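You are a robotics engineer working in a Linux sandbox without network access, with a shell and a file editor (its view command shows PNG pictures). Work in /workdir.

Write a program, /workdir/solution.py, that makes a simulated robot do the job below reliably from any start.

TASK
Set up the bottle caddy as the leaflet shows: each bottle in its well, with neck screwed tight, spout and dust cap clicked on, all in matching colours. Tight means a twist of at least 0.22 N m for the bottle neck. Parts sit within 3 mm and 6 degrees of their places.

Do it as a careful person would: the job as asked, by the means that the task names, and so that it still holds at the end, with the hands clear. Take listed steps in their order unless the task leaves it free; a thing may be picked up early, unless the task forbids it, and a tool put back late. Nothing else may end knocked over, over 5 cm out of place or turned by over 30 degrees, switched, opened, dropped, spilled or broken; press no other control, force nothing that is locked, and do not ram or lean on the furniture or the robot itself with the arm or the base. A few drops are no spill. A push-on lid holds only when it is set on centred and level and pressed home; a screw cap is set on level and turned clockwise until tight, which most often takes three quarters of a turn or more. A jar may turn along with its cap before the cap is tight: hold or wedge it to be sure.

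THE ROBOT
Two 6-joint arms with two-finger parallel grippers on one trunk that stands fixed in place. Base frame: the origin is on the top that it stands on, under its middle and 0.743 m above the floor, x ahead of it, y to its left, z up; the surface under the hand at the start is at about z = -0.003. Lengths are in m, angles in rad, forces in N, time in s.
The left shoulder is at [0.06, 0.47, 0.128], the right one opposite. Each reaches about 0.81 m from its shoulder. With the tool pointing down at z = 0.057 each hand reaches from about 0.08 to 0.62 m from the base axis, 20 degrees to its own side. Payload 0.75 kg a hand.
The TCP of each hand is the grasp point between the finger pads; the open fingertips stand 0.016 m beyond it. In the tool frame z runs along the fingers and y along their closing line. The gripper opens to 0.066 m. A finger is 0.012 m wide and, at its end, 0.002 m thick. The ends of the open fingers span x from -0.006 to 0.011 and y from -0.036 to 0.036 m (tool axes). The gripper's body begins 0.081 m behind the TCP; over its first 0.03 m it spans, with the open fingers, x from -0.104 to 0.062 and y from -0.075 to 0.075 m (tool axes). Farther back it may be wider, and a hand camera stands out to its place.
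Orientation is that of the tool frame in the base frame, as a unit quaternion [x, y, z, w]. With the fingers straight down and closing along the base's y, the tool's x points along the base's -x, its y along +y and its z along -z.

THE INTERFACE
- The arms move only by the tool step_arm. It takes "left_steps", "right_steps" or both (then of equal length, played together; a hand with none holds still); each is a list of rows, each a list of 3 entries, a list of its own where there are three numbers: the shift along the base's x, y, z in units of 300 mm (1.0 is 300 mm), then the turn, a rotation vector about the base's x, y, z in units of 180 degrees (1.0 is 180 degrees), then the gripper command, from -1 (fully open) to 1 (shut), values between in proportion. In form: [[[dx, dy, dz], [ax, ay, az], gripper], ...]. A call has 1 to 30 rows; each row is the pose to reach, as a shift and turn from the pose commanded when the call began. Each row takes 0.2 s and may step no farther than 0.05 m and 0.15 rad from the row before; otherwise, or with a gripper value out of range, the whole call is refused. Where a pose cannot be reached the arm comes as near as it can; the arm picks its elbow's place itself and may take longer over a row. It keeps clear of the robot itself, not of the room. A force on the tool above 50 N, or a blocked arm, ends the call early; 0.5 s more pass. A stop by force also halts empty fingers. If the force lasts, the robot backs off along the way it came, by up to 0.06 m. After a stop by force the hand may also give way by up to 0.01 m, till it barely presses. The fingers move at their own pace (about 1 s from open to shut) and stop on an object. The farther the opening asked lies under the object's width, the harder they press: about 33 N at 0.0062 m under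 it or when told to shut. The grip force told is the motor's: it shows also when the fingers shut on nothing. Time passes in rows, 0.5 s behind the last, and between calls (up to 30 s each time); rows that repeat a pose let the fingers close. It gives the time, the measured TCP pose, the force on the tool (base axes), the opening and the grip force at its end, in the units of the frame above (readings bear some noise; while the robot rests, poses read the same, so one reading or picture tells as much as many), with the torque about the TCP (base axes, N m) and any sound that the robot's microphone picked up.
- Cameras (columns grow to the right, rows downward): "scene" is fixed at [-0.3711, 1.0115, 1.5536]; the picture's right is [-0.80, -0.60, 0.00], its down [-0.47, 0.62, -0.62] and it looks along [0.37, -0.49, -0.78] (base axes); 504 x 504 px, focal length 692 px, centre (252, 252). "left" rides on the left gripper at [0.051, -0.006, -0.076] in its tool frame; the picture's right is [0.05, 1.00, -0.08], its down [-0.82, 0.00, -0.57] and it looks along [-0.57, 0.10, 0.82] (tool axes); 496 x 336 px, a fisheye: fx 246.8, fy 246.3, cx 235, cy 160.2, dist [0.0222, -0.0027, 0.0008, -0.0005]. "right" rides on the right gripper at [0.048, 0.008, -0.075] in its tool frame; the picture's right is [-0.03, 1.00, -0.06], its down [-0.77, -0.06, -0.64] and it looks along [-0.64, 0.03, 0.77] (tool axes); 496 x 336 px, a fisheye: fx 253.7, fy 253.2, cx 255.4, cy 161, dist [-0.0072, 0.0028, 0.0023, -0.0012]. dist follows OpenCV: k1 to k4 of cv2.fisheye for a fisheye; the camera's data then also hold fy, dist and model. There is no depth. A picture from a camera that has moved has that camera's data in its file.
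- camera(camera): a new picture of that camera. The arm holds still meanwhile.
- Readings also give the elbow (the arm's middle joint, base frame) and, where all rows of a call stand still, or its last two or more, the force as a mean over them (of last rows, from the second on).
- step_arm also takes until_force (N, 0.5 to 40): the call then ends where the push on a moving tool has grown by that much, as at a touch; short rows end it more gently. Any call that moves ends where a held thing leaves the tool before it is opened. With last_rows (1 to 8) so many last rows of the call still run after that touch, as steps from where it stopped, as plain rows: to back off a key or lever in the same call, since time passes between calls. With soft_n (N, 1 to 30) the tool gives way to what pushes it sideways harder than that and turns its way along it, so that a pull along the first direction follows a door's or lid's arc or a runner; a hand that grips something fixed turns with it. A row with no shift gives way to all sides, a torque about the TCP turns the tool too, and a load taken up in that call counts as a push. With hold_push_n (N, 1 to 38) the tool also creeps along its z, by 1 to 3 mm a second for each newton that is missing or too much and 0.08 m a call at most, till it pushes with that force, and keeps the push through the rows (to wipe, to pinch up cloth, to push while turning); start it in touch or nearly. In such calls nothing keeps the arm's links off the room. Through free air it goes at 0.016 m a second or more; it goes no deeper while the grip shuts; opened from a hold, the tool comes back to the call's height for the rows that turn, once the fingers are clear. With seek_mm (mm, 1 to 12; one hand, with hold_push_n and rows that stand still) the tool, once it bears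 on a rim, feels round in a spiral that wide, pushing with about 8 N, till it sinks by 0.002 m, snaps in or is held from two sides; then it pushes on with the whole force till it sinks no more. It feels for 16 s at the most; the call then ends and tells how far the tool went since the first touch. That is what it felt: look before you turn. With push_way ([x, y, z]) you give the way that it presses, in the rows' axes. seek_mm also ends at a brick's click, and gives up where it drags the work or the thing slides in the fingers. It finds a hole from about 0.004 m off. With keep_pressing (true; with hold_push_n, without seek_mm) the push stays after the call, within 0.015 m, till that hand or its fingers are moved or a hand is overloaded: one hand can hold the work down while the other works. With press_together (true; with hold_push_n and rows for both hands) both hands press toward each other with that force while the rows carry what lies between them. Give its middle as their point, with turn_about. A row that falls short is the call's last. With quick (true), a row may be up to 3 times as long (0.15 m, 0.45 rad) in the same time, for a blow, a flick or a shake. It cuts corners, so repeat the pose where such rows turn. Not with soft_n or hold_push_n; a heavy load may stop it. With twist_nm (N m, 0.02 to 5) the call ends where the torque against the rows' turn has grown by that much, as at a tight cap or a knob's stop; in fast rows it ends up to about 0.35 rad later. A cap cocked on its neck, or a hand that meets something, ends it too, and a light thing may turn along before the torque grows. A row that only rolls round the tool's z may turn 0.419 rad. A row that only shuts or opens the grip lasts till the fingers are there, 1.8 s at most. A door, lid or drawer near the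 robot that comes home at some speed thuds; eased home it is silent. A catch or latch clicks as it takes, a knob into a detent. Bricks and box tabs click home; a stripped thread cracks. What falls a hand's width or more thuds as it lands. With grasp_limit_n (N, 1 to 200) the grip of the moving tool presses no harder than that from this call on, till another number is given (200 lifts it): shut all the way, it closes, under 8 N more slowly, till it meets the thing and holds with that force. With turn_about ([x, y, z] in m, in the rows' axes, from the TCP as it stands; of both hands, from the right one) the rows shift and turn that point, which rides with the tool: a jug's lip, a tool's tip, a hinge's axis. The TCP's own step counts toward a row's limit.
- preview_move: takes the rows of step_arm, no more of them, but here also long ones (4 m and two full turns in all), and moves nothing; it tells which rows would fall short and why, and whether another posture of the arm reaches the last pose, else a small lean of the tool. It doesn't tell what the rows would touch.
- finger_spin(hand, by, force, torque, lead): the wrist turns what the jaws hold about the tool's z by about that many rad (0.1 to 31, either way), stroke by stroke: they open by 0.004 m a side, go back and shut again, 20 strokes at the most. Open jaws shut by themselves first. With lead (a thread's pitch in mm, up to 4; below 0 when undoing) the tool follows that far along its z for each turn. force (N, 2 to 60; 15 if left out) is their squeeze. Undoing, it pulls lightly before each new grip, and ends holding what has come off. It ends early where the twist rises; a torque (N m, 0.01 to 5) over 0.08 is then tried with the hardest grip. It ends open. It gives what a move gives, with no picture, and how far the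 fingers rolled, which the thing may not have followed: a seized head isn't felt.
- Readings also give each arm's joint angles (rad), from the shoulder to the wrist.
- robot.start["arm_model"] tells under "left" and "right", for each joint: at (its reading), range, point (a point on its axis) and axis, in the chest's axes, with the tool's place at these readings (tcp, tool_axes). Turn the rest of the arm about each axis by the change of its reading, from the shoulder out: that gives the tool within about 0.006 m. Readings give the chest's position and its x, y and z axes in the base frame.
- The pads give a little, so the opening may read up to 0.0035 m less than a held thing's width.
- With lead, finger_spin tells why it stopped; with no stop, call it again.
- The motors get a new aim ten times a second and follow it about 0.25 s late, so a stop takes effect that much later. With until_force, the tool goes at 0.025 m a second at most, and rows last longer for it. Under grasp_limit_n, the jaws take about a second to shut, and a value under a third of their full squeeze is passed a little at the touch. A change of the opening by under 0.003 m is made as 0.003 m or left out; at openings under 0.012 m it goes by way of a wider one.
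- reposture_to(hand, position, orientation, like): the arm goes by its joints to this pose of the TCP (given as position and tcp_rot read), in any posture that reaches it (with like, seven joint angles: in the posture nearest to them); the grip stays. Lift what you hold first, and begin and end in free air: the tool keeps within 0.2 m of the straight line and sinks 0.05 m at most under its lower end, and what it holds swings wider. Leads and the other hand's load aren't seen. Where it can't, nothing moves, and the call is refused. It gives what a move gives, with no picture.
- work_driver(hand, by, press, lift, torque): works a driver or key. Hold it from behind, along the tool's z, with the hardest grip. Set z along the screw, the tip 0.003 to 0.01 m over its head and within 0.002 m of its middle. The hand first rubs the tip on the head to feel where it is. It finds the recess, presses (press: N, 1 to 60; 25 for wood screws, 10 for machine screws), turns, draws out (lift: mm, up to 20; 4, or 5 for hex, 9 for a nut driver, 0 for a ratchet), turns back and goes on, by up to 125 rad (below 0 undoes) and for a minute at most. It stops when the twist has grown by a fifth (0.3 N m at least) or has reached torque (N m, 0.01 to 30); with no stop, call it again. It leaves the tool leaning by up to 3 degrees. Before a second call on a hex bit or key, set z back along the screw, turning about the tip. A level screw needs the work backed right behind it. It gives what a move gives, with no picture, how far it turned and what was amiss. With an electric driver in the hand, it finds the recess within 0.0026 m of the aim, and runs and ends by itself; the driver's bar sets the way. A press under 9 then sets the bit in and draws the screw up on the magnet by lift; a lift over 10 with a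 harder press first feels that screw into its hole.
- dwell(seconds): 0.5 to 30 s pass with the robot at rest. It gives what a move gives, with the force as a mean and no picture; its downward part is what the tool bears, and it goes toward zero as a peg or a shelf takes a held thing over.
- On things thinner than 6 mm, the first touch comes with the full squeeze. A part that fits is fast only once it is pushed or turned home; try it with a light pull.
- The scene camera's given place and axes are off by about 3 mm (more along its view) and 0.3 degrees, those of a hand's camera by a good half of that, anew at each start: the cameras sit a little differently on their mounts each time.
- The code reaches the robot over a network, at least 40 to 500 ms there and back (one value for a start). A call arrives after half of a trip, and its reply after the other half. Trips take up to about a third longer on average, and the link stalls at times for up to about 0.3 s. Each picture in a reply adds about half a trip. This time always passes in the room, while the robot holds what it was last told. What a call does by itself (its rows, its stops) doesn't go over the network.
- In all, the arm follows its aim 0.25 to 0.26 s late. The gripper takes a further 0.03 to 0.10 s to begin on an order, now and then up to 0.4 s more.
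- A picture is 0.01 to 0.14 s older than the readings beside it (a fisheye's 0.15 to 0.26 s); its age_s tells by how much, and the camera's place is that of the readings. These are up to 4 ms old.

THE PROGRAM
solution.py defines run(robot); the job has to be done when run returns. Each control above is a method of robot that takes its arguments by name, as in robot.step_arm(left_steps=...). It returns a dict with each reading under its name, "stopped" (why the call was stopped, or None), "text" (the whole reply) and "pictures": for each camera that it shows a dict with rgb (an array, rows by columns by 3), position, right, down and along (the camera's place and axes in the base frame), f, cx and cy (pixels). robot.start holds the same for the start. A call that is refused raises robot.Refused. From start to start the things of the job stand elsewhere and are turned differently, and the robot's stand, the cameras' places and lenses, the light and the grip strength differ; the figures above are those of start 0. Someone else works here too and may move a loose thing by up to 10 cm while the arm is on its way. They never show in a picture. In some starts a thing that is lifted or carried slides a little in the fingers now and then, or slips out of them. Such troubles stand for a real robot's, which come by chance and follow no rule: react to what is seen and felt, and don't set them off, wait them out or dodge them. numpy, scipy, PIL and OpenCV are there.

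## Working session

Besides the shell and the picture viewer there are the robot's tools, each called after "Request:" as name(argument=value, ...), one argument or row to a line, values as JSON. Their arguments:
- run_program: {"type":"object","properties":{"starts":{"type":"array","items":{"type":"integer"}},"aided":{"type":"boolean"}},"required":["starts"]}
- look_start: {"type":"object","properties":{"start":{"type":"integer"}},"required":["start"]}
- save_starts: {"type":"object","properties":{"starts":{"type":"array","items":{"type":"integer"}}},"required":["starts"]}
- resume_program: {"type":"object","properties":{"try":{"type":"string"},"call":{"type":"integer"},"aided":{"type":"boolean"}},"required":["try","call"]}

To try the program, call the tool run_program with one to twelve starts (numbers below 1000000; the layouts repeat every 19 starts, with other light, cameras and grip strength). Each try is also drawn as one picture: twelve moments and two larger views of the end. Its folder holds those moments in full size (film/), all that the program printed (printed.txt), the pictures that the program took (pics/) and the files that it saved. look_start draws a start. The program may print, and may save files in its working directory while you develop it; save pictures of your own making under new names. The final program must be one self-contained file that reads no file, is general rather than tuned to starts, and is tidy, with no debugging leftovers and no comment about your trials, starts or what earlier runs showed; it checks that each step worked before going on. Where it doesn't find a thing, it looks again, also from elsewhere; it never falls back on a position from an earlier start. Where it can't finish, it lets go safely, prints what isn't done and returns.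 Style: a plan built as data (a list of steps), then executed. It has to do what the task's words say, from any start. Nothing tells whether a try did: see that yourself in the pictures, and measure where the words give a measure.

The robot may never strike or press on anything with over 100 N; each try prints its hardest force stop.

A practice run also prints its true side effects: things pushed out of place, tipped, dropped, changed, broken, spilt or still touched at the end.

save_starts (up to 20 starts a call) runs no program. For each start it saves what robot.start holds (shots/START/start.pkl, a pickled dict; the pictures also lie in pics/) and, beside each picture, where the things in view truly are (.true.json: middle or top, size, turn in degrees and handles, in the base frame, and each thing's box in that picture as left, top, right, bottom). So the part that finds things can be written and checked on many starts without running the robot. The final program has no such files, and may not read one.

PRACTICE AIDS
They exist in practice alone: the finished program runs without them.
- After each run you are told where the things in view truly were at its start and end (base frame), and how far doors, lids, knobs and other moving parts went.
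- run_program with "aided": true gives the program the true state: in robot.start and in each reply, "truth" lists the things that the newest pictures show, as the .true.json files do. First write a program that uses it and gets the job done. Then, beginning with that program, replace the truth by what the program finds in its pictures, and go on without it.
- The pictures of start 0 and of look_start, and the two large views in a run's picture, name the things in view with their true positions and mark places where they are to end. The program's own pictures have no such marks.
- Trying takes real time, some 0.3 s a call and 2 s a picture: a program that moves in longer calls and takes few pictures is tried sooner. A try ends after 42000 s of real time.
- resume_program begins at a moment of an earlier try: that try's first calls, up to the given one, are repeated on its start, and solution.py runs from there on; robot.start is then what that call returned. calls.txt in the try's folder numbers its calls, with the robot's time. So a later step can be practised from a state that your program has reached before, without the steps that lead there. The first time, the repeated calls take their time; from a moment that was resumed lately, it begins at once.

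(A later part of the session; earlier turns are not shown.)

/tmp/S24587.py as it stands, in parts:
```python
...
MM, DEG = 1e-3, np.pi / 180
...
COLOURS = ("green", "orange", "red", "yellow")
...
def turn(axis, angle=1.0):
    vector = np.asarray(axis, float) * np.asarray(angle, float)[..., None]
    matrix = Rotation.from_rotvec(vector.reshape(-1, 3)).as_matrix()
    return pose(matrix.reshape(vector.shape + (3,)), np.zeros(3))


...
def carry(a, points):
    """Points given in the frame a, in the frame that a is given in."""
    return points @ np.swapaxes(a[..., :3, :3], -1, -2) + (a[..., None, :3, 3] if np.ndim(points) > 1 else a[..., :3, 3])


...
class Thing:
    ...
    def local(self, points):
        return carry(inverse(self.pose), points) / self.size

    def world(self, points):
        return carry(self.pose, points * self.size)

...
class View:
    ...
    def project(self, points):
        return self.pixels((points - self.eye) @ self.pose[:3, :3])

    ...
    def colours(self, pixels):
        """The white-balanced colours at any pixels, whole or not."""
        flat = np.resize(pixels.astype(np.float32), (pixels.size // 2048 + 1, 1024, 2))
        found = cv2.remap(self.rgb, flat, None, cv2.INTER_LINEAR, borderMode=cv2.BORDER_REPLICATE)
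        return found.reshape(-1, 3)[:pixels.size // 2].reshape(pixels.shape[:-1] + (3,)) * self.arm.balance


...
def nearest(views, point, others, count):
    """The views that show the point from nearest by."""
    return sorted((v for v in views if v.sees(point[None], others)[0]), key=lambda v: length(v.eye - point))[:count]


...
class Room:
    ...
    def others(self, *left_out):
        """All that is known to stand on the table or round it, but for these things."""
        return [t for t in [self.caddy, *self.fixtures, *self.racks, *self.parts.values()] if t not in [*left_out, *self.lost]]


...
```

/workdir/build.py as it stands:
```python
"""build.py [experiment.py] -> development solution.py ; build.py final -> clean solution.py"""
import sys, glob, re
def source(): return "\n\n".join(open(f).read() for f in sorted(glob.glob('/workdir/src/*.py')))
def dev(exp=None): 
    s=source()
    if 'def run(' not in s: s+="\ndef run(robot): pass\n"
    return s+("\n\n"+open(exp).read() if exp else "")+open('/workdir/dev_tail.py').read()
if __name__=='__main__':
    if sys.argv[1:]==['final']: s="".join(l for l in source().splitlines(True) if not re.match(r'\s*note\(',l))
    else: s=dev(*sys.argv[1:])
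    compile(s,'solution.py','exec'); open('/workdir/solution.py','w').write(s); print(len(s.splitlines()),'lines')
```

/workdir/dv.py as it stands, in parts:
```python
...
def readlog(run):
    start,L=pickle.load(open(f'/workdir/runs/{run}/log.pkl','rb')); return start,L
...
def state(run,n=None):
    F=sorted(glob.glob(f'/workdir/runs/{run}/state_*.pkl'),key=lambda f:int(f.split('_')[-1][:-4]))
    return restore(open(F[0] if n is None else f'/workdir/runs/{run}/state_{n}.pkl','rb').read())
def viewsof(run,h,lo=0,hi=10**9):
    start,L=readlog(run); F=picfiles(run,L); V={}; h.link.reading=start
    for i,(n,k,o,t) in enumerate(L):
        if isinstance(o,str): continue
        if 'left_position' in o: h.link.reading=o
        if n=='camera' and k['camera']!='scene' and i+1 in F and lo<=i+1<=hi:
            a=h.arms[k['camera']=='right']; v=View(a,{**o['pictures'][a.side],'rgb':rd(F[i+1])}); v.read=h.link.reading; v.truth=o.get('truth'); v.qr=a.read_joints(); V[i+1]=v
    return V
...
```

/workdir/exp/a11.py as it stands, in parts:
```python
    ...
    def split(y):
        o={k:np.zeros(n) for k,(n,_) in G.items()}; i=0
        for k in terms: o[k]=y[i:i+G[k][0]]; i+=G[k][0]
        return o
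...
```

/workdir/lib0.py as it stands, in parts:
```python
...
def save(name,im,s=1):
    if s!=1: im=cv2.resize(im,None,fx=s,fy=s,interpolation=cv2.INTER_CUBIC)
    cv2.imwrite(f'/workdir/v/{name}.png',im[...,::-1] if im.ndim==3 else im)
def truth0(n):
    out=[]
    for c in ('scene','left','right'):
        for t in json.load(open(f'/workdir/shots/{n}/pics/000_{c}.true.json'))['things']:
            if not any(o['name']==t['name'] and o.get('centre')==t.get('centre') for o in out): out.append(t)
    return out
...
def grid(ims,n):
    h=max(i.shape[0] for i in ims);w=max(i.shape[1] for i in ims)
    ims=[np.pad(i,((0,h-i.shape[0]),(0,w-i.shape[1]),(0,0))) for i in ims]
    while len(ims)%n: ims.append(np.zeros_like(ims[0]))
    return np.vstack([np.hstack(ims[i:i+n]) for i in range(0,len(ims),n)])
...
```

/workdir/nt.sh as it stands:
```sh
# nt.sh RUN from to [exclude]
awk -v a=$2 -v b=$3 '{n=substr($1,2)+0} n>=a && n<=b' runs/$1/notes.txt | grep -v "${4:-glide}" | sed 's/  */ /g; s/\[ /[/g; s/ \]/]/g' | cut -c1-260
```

View /workdir/v/a.png

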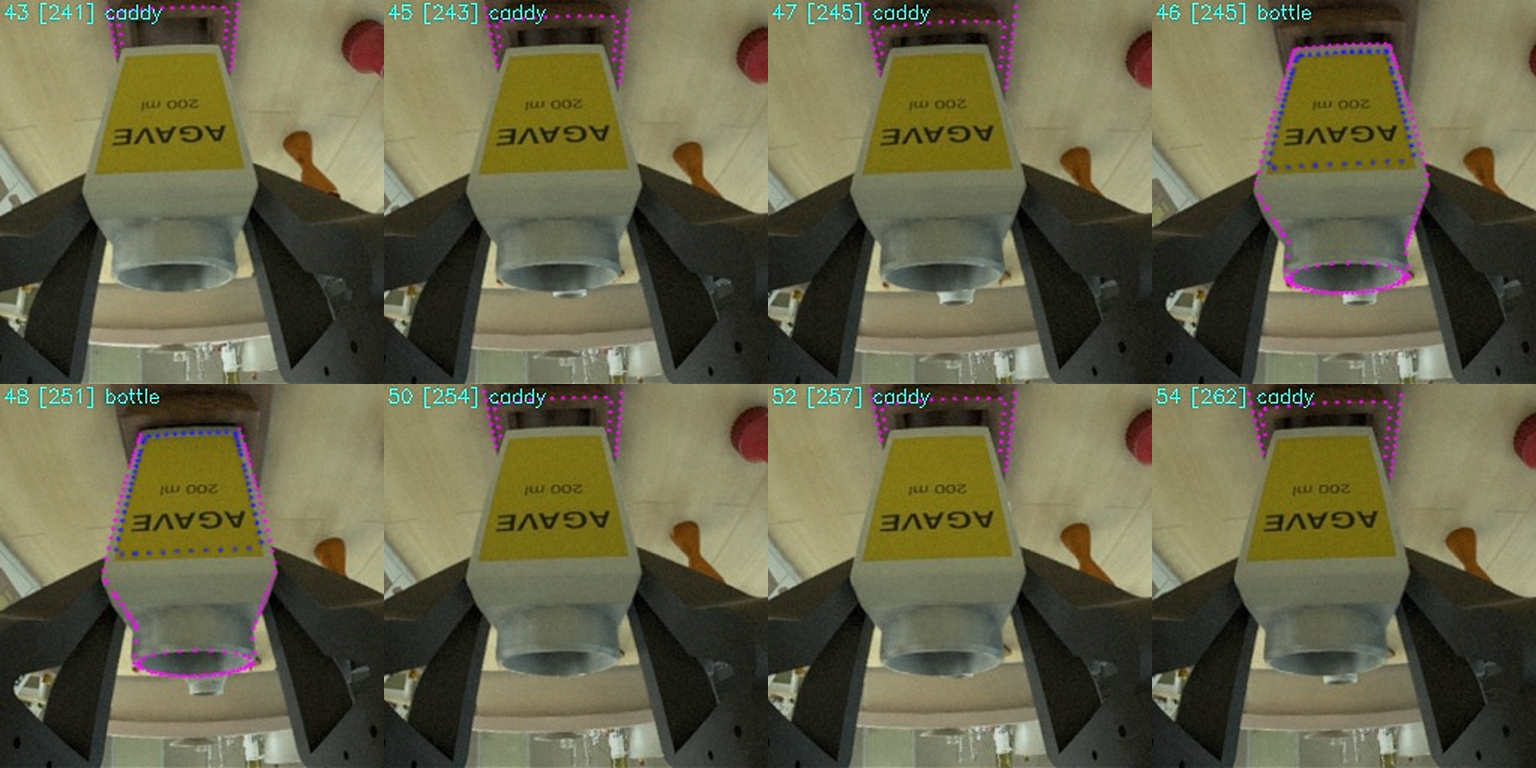

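View /workdir/v/b.png

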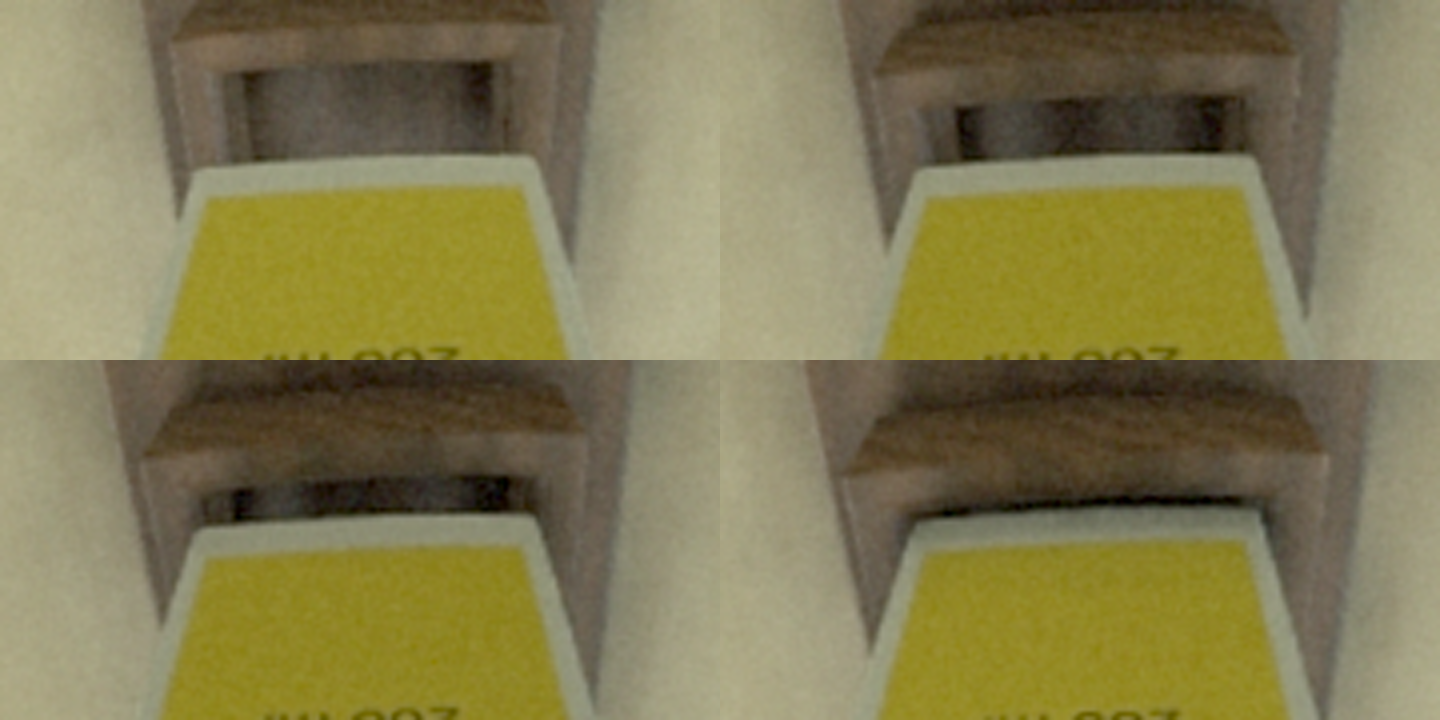

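```bash
cd /workdir && sh nt.sh 033_start58 245 300 | grep "\] in \|lower\|eased\|drift\|settle" ; sh nt.sh 033_start58 908 950 "glide\|slid"
```

```text
[246] settle 0 [0.2 0.1 -0.3]
[247] lower 12.85 [0.1 0.3 12.3] [0.9 1.3 3.]
[248] lower 8.848 [-0. 0.1 10.4] [0.2 -1.1 7.5]
[249] lower 4.848 [0.3 0.5 9.9] [-0.3 -4.7 16.2]
[250] eased 5.648 [0.2 0.5 9.9] [-2.8 -4.3 4.9]
[252] in 9.848 [0.4 -0.8 19.7] 1.576 ([('bottle', [297, -98, 83], 1)], array([290.6, -96.6, 83.7]))
[256] settle 1 [0.2 0.3 0.5]
[261] settle 2 [0.7 -0.5 0.8]
[263] settle 0 [0.2 -0.8 -0.5]
[264] lower 12.85 [0.6 1. 13.9] [1.1 1.6 2.7]
[265] drift [0.5 1.4 0.] [-0.4 0.2 12.5]
[266] lower 8.848 [0.4 0.8 11.9] [-0.9 1.1 8.]
[267] eased 9.648 [-0.5 -0.3 11.5] [-2.6 -3.5 -0.3]
[269] in 9.848 [-0.3 -0.4 20.9] 0.5467 ([('bottle', [297, -99, 85], 0)], array([291.4, -97.3, 85.2]))
[273] settle 1 [0.4 0.3 0.5]
[275] settle 0 [0.1 0.2 0.3]
[277] settle 0 [0.6 0.2 -0.2]
[278] lower 12.85 [0. -0.4 12.4] [0.6 1.2 3.]
[279] lower 8.848 [1. -1.8 10.1] [-0.8 -3. 11.2]
[280] eased 9.648 [0.9 -1.9 10.1] [-2.3 -4.6 0.6]
[282] in 9.848 [1. -1.9 19.5] 0.6966 ([('bottle', [297, -99, 83], 0)], array([290.7, -97.5, 83.6]))
[286] settle 1 [-0.5 0.1 -0.8]
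[291] settle 2 [0.4 1. 1.9]
[294] settle 1 [-0.3 -0.6 -0.5]
[295] lower 12.85 [-0.4 0.5 13.8] [0.2 -1. 2.4]
[296] lower 8.848 [-0.2 0. 9.9] [0.1 -0.5 3.3]
[297] lower 4.848 [0.3 0.1 9.7] [1.3 -1.3 12.7]
[298] eased 5.648 [0.3 0.1 9.7] [1.6 -1.7 6.6]
[300] in 9.848 [0.2 -0.1 18.8] 0.5922 ([('bottle', [296, -100, 83], 0)], array([290. , -98. , 83.5]))
[908] relocate orange bottle [0.7, 0.0] [0.4701 0.2195 0.0575] [0.4706 0.2196 0.0574] [-0.0105 -0.001 0.9999] ['#209', '#210', '#211']
[908] STEP insert yellow bottle checkpoint 908
[908] choice yellow bottle [inf, 0.3] right 0
[913] refit yellow bottle 1 0.73 [0.2 0.4 -1.8] [0.1 0. -0.1] #212
[914] settle 0 [0.3 0.3 -0.4]
[915] refit yellow bottle 2 0.8 [-0.2 0.1 0.1] [0.1 0. 0.3] #213
[916] settle 0 [0.5 -0.1 0.4]
[917] refit yellow bottle 2 0.76 [-0.3 -0.1 -0.1] [0.1 -0. 0.4] #214
[918] lower 0.4066 [0.6 -0.6 1.2] [0.5 -0.2 3.]
[919] lower -1.593 [-0.1 -0.5 -1.7] [1.4 0.2 3.5]
[920] took yellow bottle 43.5 44.55 32.9 0 [-2.4 0. 0.3]
[922] hold yellow bottle 0.45 [-0.5 0.3 -0.3] [-0.3 -0.8 0.] #215
[925] caddy 0.59 [-0.5 -0.5 -0.] -5.382
[927] hold yellow bottle 0.68 [0.8 -0.3 -0.8] [0.3 0.3 -0.1] #216
[927] refit walnut caddy 1 0.53 [-0.1 -0.3 -0.1] [0. 0. -0.2] #217
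[929] settle 1 [-0.3 0.5 -0.2]
[930] hold yellow bottle 0.68 [0. -0. -0.2] [0.1 -0.1 -0.1] #218
[930] refit walnut caddy 1 0.5 [-0.1 -0. 0.4] [-0. 0. -0.] #219
[931] settle 0 [-0.4 0.2 -0.1]
[932] hold yellow bottle 0.69 [0. 0. -0.1] [-0. -0. -0.] #220
[932] refit walnut caddy 1 0.49 [-0.3 -0.1 -0.] [-0. 0. 0.3] #221
[933] settle 0 [-0.2 0.3 0.3]
[934] lower 12.85 [0.6 -0.2 12.] [1.3 1.7 2.3]
[935] lower 8.848 [0.5 -0.3 8.8] [1.4 2.5 2.6]
[936] lower 4.848 [0.4 -0.3 5.1] [1.1 1.3 2.8]
[937] lower 0.8485 [0.6 -0. 0.1] [0.4 1.4 2.8]
[938] hold yellow bottle 0.61 [-0. 0. 0.1] [0. -0. -0.2] #222
[939] in 9.848 [0.5 -0.5 9.8] 0.1581 ([('bottle', [296, -98, 73], 0)], array([290.4, -96. , 73.8]))
[940] lower 9.697 [0.5 -0.2 10.2] [1. 1.5 2.3]
[941] lower 5.697 [0.4 -0.2 6.3] [2.8 1.6 3.7]
[942] lower 1.697 [0.5 -0.1 4.4] [0.6 2. 10.6]
[943] eased 2.497 [0.5 -0.1 4.4] [-0.8 -0.4 5.9]
[944] hold yellow bottle 0.58 [-0. 0. -0.1] [0. -0.1 -0.2] #223
[945] in -3 [0.2 -0.4 0.9] 0.2562 ([('bottle', [296, -98, 64], 0)], array([290.4, -96.1, 65.3]))
[947] released 0.5838 0.09541 [0.4 1.4 1.2]
[949] caddy 0.55 [-0.2 -0.4 0.] -5.418
[949] below 0.56 [0. 0.1 0.3] #224
[950] seated 0.8 [0.6 -0.3 1.2] 0.2552 #225 ([('bottle', [296, -98, 64], 0)], array([290.4, -96.1, 65.3]))
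[950] STEP insert orange bottle checkpoint 950
[950] choice orange bottle [0.3, inf] left 0
```

```bash
cd /workdir && cat > exp/t1.py <<'E'
from dv import *
run='033_start58'
st,L=readlog(run)
for k in (217,239,245,252,262,269,276,282,292,300,317,336,362,376,393,418,925,932,939,945,950):
    o=L[k-1][2]
    print(k,[(t['name'][:4],(np.array(t['centre'])*1e3).round().astype(int).tolist(),t['yaw'],t['tilt']) for t in o['truth'] if t['name'].endswith('bottle')])
E
./py exp/t1.py; cat exp/ins2.py; python3 exp/ins2.py bottle 032 033 | cut -c1-200 | tail -70
```

```text
217 [('lime', [317, 117, 64], -6.0, 0), ('oran', [72, 223, 20], 117.0, 90), ('hibi', [304, -28, 64], -96.0, 0), ('agav', [409, 63, 47], 81.0, 0)]
239 [('lime', [317, 117, 64], -6.0, 0), ('oran', [72, 223, 20], 117.0, 90), ('hibi', [304, -28, 64], -96.0, 0), ('agav', [297, -98, 216], 84.0, 1)]
245 [('lime', [317, 117, 64], -6.0, 0), ('oran', [72, 223, 20], 117.0, 90), ('hibi', [304, -28, 64], -96.0, 0), ('agav', [297, -99, 94], 83.0, 1)]
252 [('lime', [317, 117, 64], -6.0, 0), ('oran', [72, 223, 20], 117.0, 90), ('hibi', [304, -28, 64], -96.0, 0), ('agav', [297, -98, 83], 84.0, 1)]
262 [('lime', [317, 117, 64], -6.0, 0), ('oran', [72, 223, 20], 117.0, 90), ('hibi', [304, -28, 64], -96.0, 0), ('agav', [297, -98, 93], 83.0, 0)]
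269 [('lime', [317, 117, 64], -6.0, 0), ('oran', [72, 223, 20], 117.0, 90), ('hibi', [304, -28, 64], -96.0, 0), ('agav', [297, -99, 85], 84.0, 0)]
276 [('lime', [317, 117, 64], -6.0, 0), ('oran', [72, 223, 20], 117.0, 90), ('hibi', [304, -28, 64], -96.0, 0), ('agav', [295, -97, 94], 83.0, 1)]
282 [('lime', [317, 117, 64], -6.0, 0), ('oran', [72, 223, 20], 117.0, 90), ('hibi', [304, -28, 64], -96.0, 0), ('agav', [297, -99, 83], 83.0, 0)]
292 [('lime', [317, 117, 64], -6.0, 0), ('oran', [72, 223, 20], 117.0, 90), ('hibi', [304, -28, 64], -96.0, 0), ('agav', [295, -101, 92], 83.0, 1)]
300 [('lime', [317, 117, 64], -6.0, 0), ('oran', [72, 223, 20], 117.0, 90), ('hibi', [304, -28, 64], -96.0, 0), ('agav', [296, -100, 83], 83.0, 0)]
317 [('lime', [318, 117, 64], -6.0, 0), ('oran', [72, 223, 20], 117.0, 90), ('hibi', [304, -28, 64], -96.0, 0), ('agav', [299, -97, 86], 82.0, 1)]
336 [('lime', [318, 117, 64], -6.0, 0), ('oran', [72, 223, 20], 117.0, 90), ('hibi', [304, -28, 64], -96.0, 0), ('agav', [297, -99, 84], 82.0, 0)]
362 [('lime', [318, 118, 64], -6.0, 0), ('oran', [72, 223, 20], 117.0, 90), ('hibi', [304, -27, 64], -96.0, 0), ('agav', [296, -99, 83], 82.0, 0)]
376 [('lime', [318, 118, 64], -6.0, 0), ('oran', [72, 223, 20], 117.0, 90), ('hibi', [304, -27, 64], -96.0, 0), ('agav', [301, -98, 88], 82.0, 1)]
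393 [('lime', [318, 118, 64], -6.0, 0), ('oran', [72, 223, 20], 117.0, 90), ('hibi', [304, -27, 64], -96.0, 0), ('agav', [297, -96, 86], 82.0, 0)]
418 [('lime', [318, 118, 64], -6.0, 0), ('oran', [72, 223, 20], 117.0, 90), ('hibi', [304, -27, 64], -96.0, 0), ('agav', [297, -99, 83], 82.0, 0)]
925 [('lime', [317, 119, 64], -6.0, 0), ('oran', [476, 216, 47], 90.0, 180), ('hibi', [303, -26, 64], -96.0, 0), ('agav', [295, -96, 218], 84.0, 1)]
932 [('lime', [317, 119, 64], -6.0, 0), ('oran', [476, 216, 47], 90.0, 180), ('hibi', [303, -26, 64], -96.0, 0), ('agav', [296, -98, 93], 84.0, 1)]
939 [('lime', [317, 119, 64], -6.0, 0), ('oran', [476, 216, 47], 90.0, 180), ('hibi', [303, -26, 64], -96.0, 0), ('agav', [296, -98, 73], 84.0, 0)]
945 [('lime', [317, 119, 64], -6.0, 0), ('oran', [476, 216, 47], 90.0, 180), ('hibi', [303, -26, 64], -96.0, 0), ('agav', [296, -98, 64], 84.0, 0)]
950 [('lime', [317, 119, 64], -6.0, 0), ('oran', [476, 216, 47], 90.0, 180), ('hibi', [303, -26, 64], -96.0, 0), ('agav', [296, -98, 64], 84.0, 0)]
import sys,re,glob,numpy as np
kind=sys.argv[1]
num=lambda s:[float(x) for x in re.findall(r'-?\d+\.?\d*(?:e-?\d+)?',s)]
for d in sorted(sum([glob.glob(f'runs/{r}*') for r in sys.argv[2:]],[])):
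    L=open(d+'/notes.txt').read().split('\n');step='';lows=[];holds=[]
    for l in L:
        if 'STEP' in l: step=l.split()[2:5]
        if not step or step[0]!='insert' or step[2]!=kind: continue
        if ' choice ' in l: arm=l.split()[-2][0]+l.split()[-1]
        if ' settle ' in l: lows=[]; se=num(l)[2:]
        if ' lower ' in l: lows.append(num(l)[2:])
        if ' hold ' in l: holds.append(num(l)[1:8])
        if re.match(r'\[\d+\] +in ',l):
            v=num(l.split('(')[0]); m=re.findall(r"\('(\w+)', \[(.*?)\], (\d+)\)",l); T={a:(num(b),int(c)) for a,b,c in m}
            tr=f"{np.subtract(T[kind][0],T['bottle'][0])} {T[kind][1]}" if kind in T and 'bottle' in T else ''
            print(d[5:].replace('_start','_'),int(v[0]),step[1][0],arm,'lat',' '.join(f"{np.hypot(*x[:2]):.1f}" for x in lows[:7]),'| sc',holds[-2][0],holds[-1][0],'sw',holds[-1][5],'| in',v[2:5],round(v[5],1),'| true',tr); lows=[]
032_34 171 g l7 lat 1.1 1.5 1.6 | sc 0.78 0.78 sw -0.3 | in [-0.6, -1.6, 20.6] 0.3 | true [0. 0. 0.] 0
032_34 190 g l7 lat 0.5 2.5 | sc 0.79 0.79 sw -0.2 | in [-2.9, -1.1, 20.3] 0.5 | true [0. 0. 0.] 0
032_34 206 g l7 lat 1.2 1.5 1.2 1.2 1.3 | sc 0.79 0.76 sw -0.0 | in [-1.6, -0.7, 10.0] 0.4 | true [0. 0. 0.] 0
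032_34 212 g l7 lat 1.2 1.2 1.2 | sc 0.76 0.75 sw 0.0 | in [-1.2, -1.1, 0.2] 0.4 | true [0. 0. 0.] 0
032_34 258 o l0 lat 0.2 0.4 0.5 0.2 0.6 | sc 0.74 0.64 sw 0.0 | in [-0.0, 0.4, 9.6] 0.3 | true [0. 0. 0.] 0
032_34 264 o l0 lat 0.1 0.2 0.5 | sc 0.64 0.62 sw -0.0 | in [0.3, -0.8, 1.0] 0.4 | true [0. 0. 0.] 0
032_34 306 r l0 lat 1.6 1.8 1.4 | sc 0.66 0.66 sw -0.1 | in [1.1, -1.8, 21.1] 0.5 | true [0. 0. 0.] 0
032_34 328 r l0 lat 0.8 0.9 1.0 1.0 0.9 | sc 0.64 0.61 sw 0.2 | in [-1.2, -0.3, 10.3] 0.3 | true [0. 0. 0.] 0
032_34 335 r l0 lat 0.7 0.9 0.9 0.9 | sc 0.61 0.61 sw -0.2 | in [-1.0, -0.8, 2.3] 0.6 | true [0. 0. 0.] 0
032_34 375 y r0 lat 1.0 0.9 1.0 0.9 0.9 | sc 0.66 0.6 sw -0.0 | in [-0.1, 1.6, 8.4] 0.7 | true [0. 0. 0.] 1
032_34 380 y r0 lat 0.9 1.4 | sc 0.6 0.62 sw 0.3 | in [-0.2, 1.6, 3.9] 0.5 | true [0. 0. 0.] 1
032_35 107 g r-30 lat 0.9 1.0 | sc 0.75 0.75 sw 0.6 | in [-1.2, -0.9, 11.3] 1.1 | true [0. 0. 0.] 1
032_35 116 g r-30 lat 1.0 0.9 1.0 1.0 1.5 1.0 | sc 0.75 0.71 sw 1.2 | in [-1.2, -0.7, 4.5] 1.2 | true [0. 0. 0.] 1
032_35 158 o l0 lat 0.1 0.5 0.4 0.3 0.1 | sc 0.64 0.56 sw 0.1 | in [0.2, -0.2, 10.5] 0.2 | true [0. 0. 0.] 1
032_35 164 o l0 lat 0.3 0.3 0.4 | sc 0.56 0.54 sw 0.1 | in [0.3, -0.5, -0.0] 0.2 | true [0. 0. 0.] 0
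032_35 211 r l0 lat 1.6 1.6 0.8 0.7 0.4 | sc 0.65 0.59 sw 0.4 | in [-0.0, -0.0, 10.3] 0.2 | true [0. 0. 0.] 1
032_35 218 r l0 lat 0.6 0.7 0.8 1.0 1.2 | sc 0.59 0.59 sw -0.1 | in [0.2, -0.2, 0.3] 0.7 | true [0. 0. 0.] 1
032_35 252 y r-7 lat 1.0 0.9 0.1 0.5 0.7 | sc 0.56 0.5 sw 0.4 | in [-0.3, -0.9, 9.8] 0.3 | true [0. 0. 0.] 1
032_35 258 y r-7 lat 0.3 0.3 0.6 | sc 0.5 0.54 sw 0.0 | in [-0.3, -0.6, 0.9] 0.3 | true [0. 0. 0.] 1
032_36 110 g l0 lat 0.6 0.6 0.4 0.4 0.3 | sc 0.74 0.68 sw 0.1 | in [-0.2, 0.2, 10.1] 0.4 | true [0. 0. 0.] 1
032_36 117 g l0 lat 0.4 0.4 0.4 0.5 | sc 0.68 0.67 sw -0.0 | in [0.0, -0.2, -0.9] 0.4 | true [0. 0. 0.] 1
032_36 156 o l0 lat 2.0 0.4 0.4 0.6 0.5 0.6 | sc 0.71 0.64 sw 0.0 | in [0.8, -0.1, 11.2] 0.6 | true [0. 0. 0.] 0
032_36 164 o l0 lat 0.5 0.8 0.6 0.6 | sc 0.64 0.62 sw -0.0 | in [0.6, -0.2, 1.0] 0.5 | true [0. 0. 0.] 0
032_36 214 r l0 lat 0.7 0.9 0.2 0.4 0.4 | sc 0.72 0.68 sw -0.0 | in [0.1, -0.2, 12.3] 0.4 | true [0. 0. 0.] 1
032_36 220 r l0 lat 0.4 0.3 0.1 | sc 0.68 0.65 sw -0.0 | in [0.3, -0.2, 2.8] 0.6 | true [0. 0. 0.] 0
032_36 264 y l-7 lat 1.2 0.9 0.7 0.8 | sc 0.66 0.55 sw 0.1 | in [-0.7, -0.5, 11.0] 0.2 | true [0. 0. 0.] 0
032_36 272 y l-7 lat 0.9 0.8 0.8 0.9 | sc 0.55 0.54 sw -0.0 | in [-0.4, -0.5, 0.2] 0.4 | true [0. 0. 0.] 0
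032_37 110 g l0 lat 2.1 1.5 1.1 1.1 0.9 | sc 0.59 0.56 sw 0.1 | in [-0.5, 0.4, 10.2] 0.2 | true [0. 0. 0.] 0
032_37 116 g l0 lat 0.9 1.0 0.7 | sc 0.56 0.56 sw -0.0 | in [-0.2, 0.1, 0.3] 0.3 | true [0. 0. 0.] 0
032_37 152 o l0 lat 0.3 0.1 0.2 0.4 0.6 | sc 0.63 0.61 sw 0.2 | in [-0.7, 0.1, 10.1] 0.2 | true [0. 0. 0.] 1
032_37 160 o l0 lat 0.7 1.2 1.2 1.1 | sc 0.61 0.58 sw 0.1 | in [-0.4, -0.6, -1.5] 0.4 | true [0. 0. 0.] 1
032_37 204 r l-7 lat 1.3 1.0 0.7 0.8 0.2 | sc 0.6 0.55 sw -0.2 | in [0.5, -0.6, 10.4] 0.1 | true [0. 0. 0.] 1
032_37 210 r l-7 lat 0.4 0.2 0.4 0.1 | sc 0.55 0.55 sw -0.3 | in [0.5, -1.0, 1.2] 0.6 | true [0. 0. 0.] 1
032_37 453 y r0 lat 0.5 0.2 1.1 1.0 0.8 | sc 0.69 0.65 sw 0.4 | in [0.9, -1.0, 10.5] 0.6 | true [0. 0. 0.] 1
032_37 459 y r0 lat 0.9 0.9 1.0 | sc 0.65 0.62 sw 0.1 | in [1.1, -0.9, 0.3] 0.6 | true [0. 0. 0.] 1
032_39 104 g l0 lat 0.9 1.1 1.7 | sc 0.66 0.65 sw -0.1 | in [1.1, -0.7, 20.3] 0.4 | true [0. 0. 0.] 0
032_39 125 g l0 lat 1.8 2.1 2.1 | sc 0.64 0.66 sw -0.0 | in [0.7, -2.5, 21.0] 0.4 | true [0. 0. 0.] 0
032_39 147 g l0 lat 1.4 1.8 2.1 1.1 1.4 1.1 | sc 0.65 0.58 sw 0.2 | in [1.3, -1.4, 8.2] 0.4 | true [0. 0. 0.] 0
032_39 153 g l0 lat 1.5 1.3 1.6 | sc 0.58 0.61 sw 0.1 | in [1.4, -1.4, -0.2] 0.4 | true [0. 0. 0.] 0
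032_39 187 o l0 lat 0.5 0.5 0.6 0.5 | sc 0.66 0.6 sw 0.1 | in [-0.3, 1.0, 9.9] 0.2 | true [0. 0. 0.] 1
032_39 193 o l0 lat 0.9 0.6 0.4 | sc 0.6 0.58 sw -0.0 | in [-0.1, 0.7, 0.9] 0.2 | true [0. 0. 0.] 0
032_39 237 r l0 lat 1.1 1.0 1.2 0.3 0.4 0.2 | sc 0.72 0.68 sw -0.1 | in [0.5, -0.3, 8.9] 0.7 | true [0. 0. 0.] 1
032_39 244 r l0 lat 0.4 0.2 0.3 | sc 0.68 0.62 sw -0.2 | in [0.5, -0.5, 2.5] 0.4 | true [0. 0. 0.] 1
032_39 287 y l-15 lat 0.3 0.2 0.4 | sc 0.58 0.64 sw 0.2 | in [-0.5, 1.4, 10.6] 1.0 | true [0. 0. 0.] 1
032_39 296 y l-15 lat 0.3 0.4 0.4 0.3 0.4 0.1 | sc 0.64 0.6 sw 0.2 | in [-0.1, 0.5, -0.6] 0.6 | true [0. 0. 0.] 1
032_41 109 g r-22 lat 0.1 0.3 0.2 0.2 0.2 | sc 0.61 0.61 sw 0.5 | in [0.2, -0.7, 10.6] 0.7 | true [0. 0. 0.] 1
032_41 117 g r-22 lat 0.2 0.1 0.2 0.3 0.2 | sc 0.61 0.56 sw 0.2 | in [0.5, -0.8, 0.8] 0.8 | true [0. 0. 0.] 0
032_41 158 o l0 lat 1.1 0.9 1.3 | sc 0.68 0.66 sw -0.0 | in [1.1, -0.6, 22.7] 0.3 | true [0. 0. 0.] 0
032_41 180 o l0 lat 1.1 1.1 0.9 | sc 0.67 0.67 sw 0.0 | in [-0.2, -1.7, 23.6] 0.7 | true [0. 0. 0.] 0
032_41 200 o l0 lat 0.4 0.5 0.7 0.9 0.7 | sc 0.68 0.62 sw 0.1 | in [0.7, -0.7, 11.5] 0.1 | true [0. 0. 0.] 0
032_41 208 o l0 lat 0.6 0.5 0.6 0.8 | sc 0.62 0.6 sw 0.1 | in [0.9, -1.1, 1.3] 0.4 | true [0. 0. 0.] 0
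032_41 259 r l0 lat 2.3 1.9 1.3 1.1 | sc 0.78 0.78 sw -0.1 | in [2.3, -1.9, 25.3] 1.2 | true [0. 0. 0.] 1
032_41 278 r l0 lat 0.6 0.7 1.1 1.1 | sc 0.79 0.79 sw -0.1 | in [0.6, -3.7, 29.4] 1.3 | true [0. 0. 0.] 1
032_41 300 r l0 lat 0.1 0.4 0.6 0.6 0.4 | sc 0.79 0.75 sw 0.2 | in [0.6, -0.3, 9.3] 0.1 | true [0. 0. 0.] 0
032_41 307 r l0 lat 0.7 0.3 0.2 0.5 | sc 0.75 0.71 sw -0.1 | in [0.8, -0.6, 1.2] 0.4 | true [0. 0. 0.] 0
032_41 354 y l-22 lat 0.9 1.8 0.6 0.6 0.3 | sc 0.63 0.59 sw 0.3 | in [1.1, -0.9, 21.7] 0.7 | true [0. 0. 0.] 1
032_41 376 y l-22 lat 1.2 1.1 0.6 0.8 | sc 0.65 0.55 sw 0.4 | in [-0.4, -1.1, 21.4] 0.4 | true [0. 0. 0.] 0
032_41 399 y l-22 lat 1.2 1.0 1.6 1.9 1.3 1.1 | sc 0.61 0.62 sw 0.4 | in [0.8, -1.0, 10.9] 0.2 | true [0. 0. 0.] 0
032_41 406 y l-22 lat 0.9 1.0 1.0 1.2 | sc 0.62 0.59 sw 0.4 | in [0.8, -0.9, 1.8] 0.0 | true [0. 0. 0.] 0
032_49 171 g l0 lat 0.8 0.2 0.4 0.1 | sc 0.7 0.59 sw 0.1 | in [-0.1, -0.1, 11.3] 0.5 | true [0. 0. 0.] 1
032_49 179 g l0 lat 0.3 0.3 0.2 0.1 | sc 0.59 0.56 sw -0.0 | in [0.1, -0.1, 0.4] 0.5 | true [0. 0. 0.] 1
032_49 220 o l0 lat 0.7 0.6 0.5 0.5 0.4 | sc 0.69 0.61 sw 0.0 | in [-0.9, -0.3, 9.6] 0.8 | true [0. 0. 0.] 1
032_49 226 o l0 lat 0.9 1.1 0.4 | sc 0.61 0.57 sw -0.0 | in [-0.1, -0.2, 0.5] 0.7 | true [0. 0. 0.] 1
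032_49 270 r l0 lat 1.0 0.9 0.9 1.1 1.2 | sc 0.66 0.59 sw 0.2 | in [-0.0, -0.8, 11.5] 0.3 | true [0. 0. 0.] 1
032_49 277 r l0 lat 0.9 1.0 1.0 0.5 0.7 | sc 0.59 0.55 sw 0.0 | in [0.4, -1.4, -0.7] 0.4 | true [0. 0. 0.] 0
032_49 323 y l-22 lat 1.9 1.9 1.9 0.9 | sc 0.58 0.56 sw 0.6 | in [1.1, -2.0, 20.4] 0.6 | true [0. 0. 0.] 1
032_49 346 y l-22 lat 1.6 0.5 2.2 2.2 1.8 | sc 0.58 0.49 sw 0.5 | in [-2.0, -0.2, 10.1] 0.6 | true [0. 0. 0.] 1
032_49 351 y l-22 lat 2.0 1.8 1.7 | sc 0.49 0.37 sw 0.1 | in [-1.8, -0.1, 3.9] 0.5 | true [0. 0. 0.] 1Traceback (most recent call last):
  File "/workdir/exp/ins2.py", line 5, in <module>
    L=open(d+'/notes.txt').read().split('\n');step='';lows=[];holds=[]
      ~~~~^^^^^^^^^^^^^^^^
FileNotFoundError: [Errno 2] No such file or directory: 'runs/033_start38/notes.txt'
```

```bash
cd /workdir && sh nt.sh 033_start58 115 161 "glide\|lower\|settle\|eased\|slid"; sh nt.sh 033_start58 419 640 "glide\|lower\|settle\|eased\|slid\|drift" | cut -c1-200
```

```text
[115] seated 0.81 [0.2 -0.4 -1.4] 0.3441 #13 ([('bottle', [317, 117, 64], 0)], array([311.5, 119.8, 61.8]))
[115] STEP insert orange bottle checkpoint 115
[115] choice orange bottle [49.8, inf, 9.1, inf] left 128
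[120] refit orange bottle 1 0.83 [1.8 -0. -0.6] [0.8 -0. -0.] #14
[125] refit orange bottle 2 0.86 [0.1 0.1 -0.2] [0.3 -0.7 0.] #15
[129] refit orange bottle 2 0.83 [-0.2 0.2 0.2] [0.2 -0.5 0.1] #16
[131] took orange bottle 43.7 44.55 33.1 0 [0.1 -3.3 -0.4]
[133] hold orange bottle 0.82 [-0. 0.1 -0.] [0.3 0.1 -0.6] #17
[133] choice orange bottle [inf, 7.9, 24.2, 36.0] left 127
[138] hold orange bottle 0.82 [-1.3 0.2 1.5] [-0.3 4. 0.3] #18
[148] refit orange bottle 1 0.82 [0.3 -0.2 0.1] [-0.5 -0.7 -0.] #19
[148] choice orange bottle [2.7, inf] left -22
[153] refit orange bottle 1 0.03 [2. 1.6 0.7] [-0.7 -0.1 -7.2] #20
[153] SETBACK insert orange bottle the orange bottle is not where it should be
[161] orange bottle 0 [0.0798 0.2325 0.0489] 3 0.1937
[161] orange bottle 0 [0.2878 0.0515 0.0408] 2 0.1415
[161] orange bottle 0 [0.228 0.3702 0.0456] 1 0.1145
[161] orange bottle 0.015 [0.2881 0.0497 0.0343] 0 0
[161] orange bottle 0.015 [0.2483 0.3641 0.0418] 1 0.1241
[161] orange bottle 0 [0.0747 0.232 0.0153] 3 0.279
[161] orange bottle 0 [0.2616 0.3941 0.0166] 1 0.2121
[161] relocate orange bottle [0.0, 0.01, 0.28] [0.0497 0.1589 0.0176] [0.0747 0.232 0.0153] [-0.8499 -0.5176 0.0982] ['#21', '#22', '#23']
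[161] STEP insert red bottle checkpoint 161
[161] choice red bottle [0.3, inf] left 0
[419] SETBACK insert yellow bottle the yellow bottle does not go in
[419] choice yellow bottle [5.5, 24.2, 36.0] right -26
[424] hold yellow bottle 0.49 [-1.6 0.3 0.8] [0.8 1.5 -0.] #112
[432] refit yellow bottle 1 0.63 [0.1 -1.9 -1.8] [-0.1 0.1 -2.] #113
[438] relocate yellow bottle [0.75, 0.0] [0.4704 -0.5016 0.0474] [0.4698 -0.5 0.0494] [0.0004 0.0138 0.9999] ['#114', '#115', '#116']
[438] STEP insert orange bottle checkpoint 438
[506] None
[506] caddy [0.2981 -0.018 -0.0031] [-0.0329 -0.0048 -5.5908] 0.9337 0.7354
[506] orange bottle 0 [0.1708 0.0355 0.0464] 0 0
[506] orange bottle 0 [0.1797 -0.4241 0.0463] 0 0
[506] orange bottle 0 [0.0676 0.2305 0.0487] 6 0.122
[506] found orange bottle 0.122 [0.0676 0.2305 0.0487] [-0.0065 0.0033 1.]
[506] orange bottle 0.015 [0.3705 -0.4037 0.0617] 7 0.153
[506] orange bottle 0.015 [0.3197 0.1519 0.0627] 7 0.04364
[506] orange bottle 0.015 [0.3326 0.0171 0.0615] 7 0.1091
[506] orange bottle 0.015 [0.3434 -0.3534 0.0627] 7 0.1238
[506] orange bottle 0.015 [0.3201 -0.1015 0.065] 7 0.05738
[506] orange bottle 0.015 [0.2745 0.0535 0.0609] 7 0.07414
[506] orange bottle 0 [0.1708 0.0355 0.0464] 0 0
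[506] orange bottle 0 [0.1797 -0.4241 0.0463] 0 0
[506] orange bottle 0 [0.0676 0.2305 0.0487] 6 0.122
[506] orange bottle 0 [0.37 -0.4158 0.046] 7 0.175
[506] orange bottle 0 [0.3142 0.1391 0.0492] 7 0
[506] orange bottle 0 [0.3241 0.0217 0.0485] 7 0.237
[506] orange bottle 0 [0.3132 -0.0998 0.047] 7 0.1256
[506] orange bottle 0 [0.2808 0.0504 0.0458] 7 0.166
[506] orange bottle 0 [0.3468 -0.3562 0.0484] 7 0.1192
[506] found orange bottle 0.237 [0.3241 0.0217 0.0485] [0.0127 -0.0017 0.9999]
[506] orange bottle 0.015 [0.3705 -0.4037 0.0617] 7 0.153
[506] orange bottle 0.015 [0.3197 0.1519 0.0627] 7 0.04364
[506] orange bottle 0.015 [0.3326 0.0171 0.0615] 7 0.1091
[506] orange bottle 0 [0.1708 0.0355 0.0464] 0 0
[506] orange bottle 0 [0.1797 -0.4241 0.0463] 0 0
[506] orange bottle 0 [0.0676 0.2305 0.0487] 6 0.122
[506] orange bottle 0 [0.37 -0.4158 0.046] 7 0.175
[506] orange bottle 0 [0.3142 0.1391 0.0492] 7 0
[506] orange bottle 0 [0.3241 0.0217 0.0485] 7 0.237
[506] orange bottle 0.015 [0.3691 -0.4168 0.0209] 7 0.1187
[506] orange bottle 0.015 [0.3217 0.1424 0.0344] 0 0
[506] orange bottle 0.015 [0.3375 0.0294 0.0344] 0 0
[506] orange bottle 0 [0.0606 0.2282 0.0162] 6 0.4253
[506] orange bottle 0 [0.3751 -0.4162 0.0194] 0 0
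[506] orange bottle 0 [0.3549 -0.3635 0.0104] 7 0
[506] orange bottle 0 [0.3315 0.026 0.0194] 0 0
[506] orange bottle 0 [0.1832 0.0383 0.0191] 0 0
[506] orange bottle 0 [0.1933 -0.432 0.019] 0 0
[506] found orange bottle 0.4253 [0.0762 0.2338 0.0165] [0.9394 0.3423 0.0201]
[506] choice orange bottle [10.9, inf, 7.3, inf] left -52
[511] refit orange bottle 1 0.76 [1.5 -2.3 0.7] [-3. -0.7 6.3] #117
[513] refit orange bottle 2 0.83 [0.8 -0.8 0.9] [-2.6 -1.3 0.1] #118
[515] refit orange bottle 2 0.82 [-0.1 0.1 -0.2] [-0. 0.5 0.2] #119
[518] took orange bottle 43.5 44.55 33.0 0 [-1.1 0.4 -0.5]
[520] hold orange bottle 0.76 [0.5 0.1 0.1] [0.1 0.1 -0.1] #120
[520] choice orange bottle [31.2, 5.5, 24.2, 36.0] left -53
[524] hold orange bottle 0.81 [-0. -0. -0.] [-0. -0.1 -0.] #121
[532] refit orange bottle 1 0.82 [-0.4 -0.1 0.8] [0.2 -0.3 -0.5] #122
[532] choice orange bottle [0.3, inf] left 0
[536] refit orange bottle 1 0.58 [0.3 -0.2 1.6] [-0. 0. 0.2] #123
[541] refit orange bottle 2 0.63 [-0.2 0. 0.9] [-0. 0. 0.3] #124
[543] refit orange bottle 2 0.59 [-0.1 -0. 0.2] [-0. 0. -0.1] #125
[545] took orange bottle 43.5 44.55 33.1 0 [5.2 -2. 2.5]
[547] hold orange bottle 0.48 [0.2 0.1 0.3] [-0.2 -0.3 0.1] #126
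[550] caddy 0.61 [0.5 0.2 -0.] -5.436
[552] hold orange bottle 0.69 [-0.5 0.1 11.5] [0. 1.7 -0.2] #127
[552] refit walnut caddy 1 0.61 [-0.7 0. -0.7] [-0. 0. -0.3] #128
[554] hold orange bottle 0.67 [-0.1 0.1 -1.] [0.2 -0.5 -0.1] #129
[554] refit walnut caddy 1 0.62 [0. -0. 0.2] [-0. 0. -0.] #130
[557] hold orange bottle 0.66 [0. 0. -0.6] [-0. -0. 0.] #131
[557] refit walnut caddy 1 0.61 [-0.3 -0.1 -0.3] [-0. 0. -0.1] #132
[568] hold orange bottle 0.72 [0.1 -0. 0.] [0. 0.2 0.] #133
[569] in 9.848 [0.9 -0.4 11.1] 0.5943 ([('bottle', [311, 46, 64], 179)], array([305.8, 48.7, 73.5]))
[573] hold orange bottle 0.71 [0. -0. 0.2] [0.1 0.2 -0.1] #134
[574] in -3 [1. -0.3 11.] 0.5171 ([('bottle', [311, 45, 64], 179)], array([305.9, 48.5, 73.3]))
[576] hold orange bottle 0.68 [-0.1 0. 0.1] [-0. -0.2 -0.] #135
[576] refit walnut caddy 1 0.61 [-0.8 0. -0.4] [-0. 0. -0.3] #136
[581] hold orange bottle 0.67 [0. -0. -0.1] [0. 0. 0.] #137
[581] refit walnut caddy 1 0.62 [0.1 -0. 0.3] [-0. 0. -0.] #138
[586] hold orange bottle 0.67 [0.1 0. -0.8] [0.1 -0.1 0.1] #139
[586] refit walnut caddy 1 0.61 [-0.2 0. -0.6] [-0. 0. -0.] #140
[595] hold orange bottle 0.71 [0. -0. 0.6] [0. 0.4 0.] #141
[596] in 9.848 [-1. -0.5 11.1] 0.2825 ([('bottle', [311, 46, 64], 179)], array([306.1, 48.7, 73.6]))
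[600] hold orange bottle 0.72 [0. -0. 0.2] [-0. 0.1 -0.] #142
[601] in -3 [-0.9 -0.5 10.8] 0.3723 ([('bottle', [311, 45, 64], 179)], array([306.1, 48.6, 73.6]))
[603] hold orange bottle 0.69 [-0.1 0. -0.2] [0. -0.3 -0.] #143
[603] refit walnut caddy 1 0.62 [-0.8 -0.1 -0.5] [-0. 0. -0.3] #144
[608] hold orange bottle 0.68 [0. 0. -0.] [-0. -0. -0.1] #145
[608] refit walnut caddy 1 0.6 [-0.1 0. 0.3] [-0. 0. 0.] #146
[613] hold orange bottle 0.67 [-0. 0. -0.2] [0.1 -0.1 0.] #147
[613] refit walnut caddy 1 0.61 [0.1 -0.1 -0.5] [-0. 0. -0.] #148
[626] hold orange bottle 0.71 [0.1 -0. 0.2] [-0.1 0.2 0.] #149
[627] in 9.848 [0.6 -0.5 11.4] 0.4132 ([('bottle', [310, 47, 64], 179)], array([304.8, 49.6, 73.7]))
[631] hold orange bottle 0.7 [0.1 -0. 0.3] [0.1 0.3 0.1] #150
[632] in -3 [1. -1.6 10.9] 0.4724 ([('bottle', [311, 46, 64], 179)], array([304.9, 48.5, 73.5]))
[634] hold orange bottle 0.67 [-0. 0. -1.] [-0. -0.3 -0.] #151
[634] refit walnut caddy 1 0.6 [-0.8 -0.1 -0.4] [-0. 0. -0.3] #152
[639] hold orange bottle 0.67 [0.1 -0.1 -0.8] [-0.3 -0.1 0.2] #153
[639] refit walnut caddy 1 0.6 [-0. 0.2 -0.4] [-0. 0. -0.] #154
```

```bash
cd /workdir && cat > exp/t1.py <<'E'
from dv import *
import glob
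n=0;c=Counter()
for f in sorted(glob.glob('shots/*/')):
    try: T=truth0(int(f.split('/')[1]))
    except Exception as e: print(e); continue
    n+=1
    for t in T:
        k=t['name'].split()[-1]
        if k in('bottle','neck','jigger') and t['tilt']>10: c[k,round(t['tilt'],-1)]+=1; print(f,t['name'],t['tilt'])
print(n,c)
run='033_start58'
S.ECHO=False
out=[]
for run in ('033_start58','033_start40'):
  h=state(run); V=viewsof(run,h,0,69)
  for col in COLOURS:
    p=h.room.parts['bottle',col]
    for v in nearest(list(V.values()),p.centre,h.room.others(p),7)[:5]:
        e=p.local(v.eye); a=np.round(np.arctan2(e[1],e[0])/(np.pi/2))*np.pi/2
        y,z=np.meshgrid(np.arange(-30,30,.5),np.arange(115,-25,-.5))
        P=p.world(carry(turn(Z,a),np.stack([0*y+23.9,y,z],-1).reshape(-1,3)*MM))
        out.append(v.colours(v.project(P)).reshape(y.shape+(3,)).clip(0,255).astype('u1'))
save('a',grid(out,14))
E
./py exp/t1.py
```

```text
19 Counter()
```

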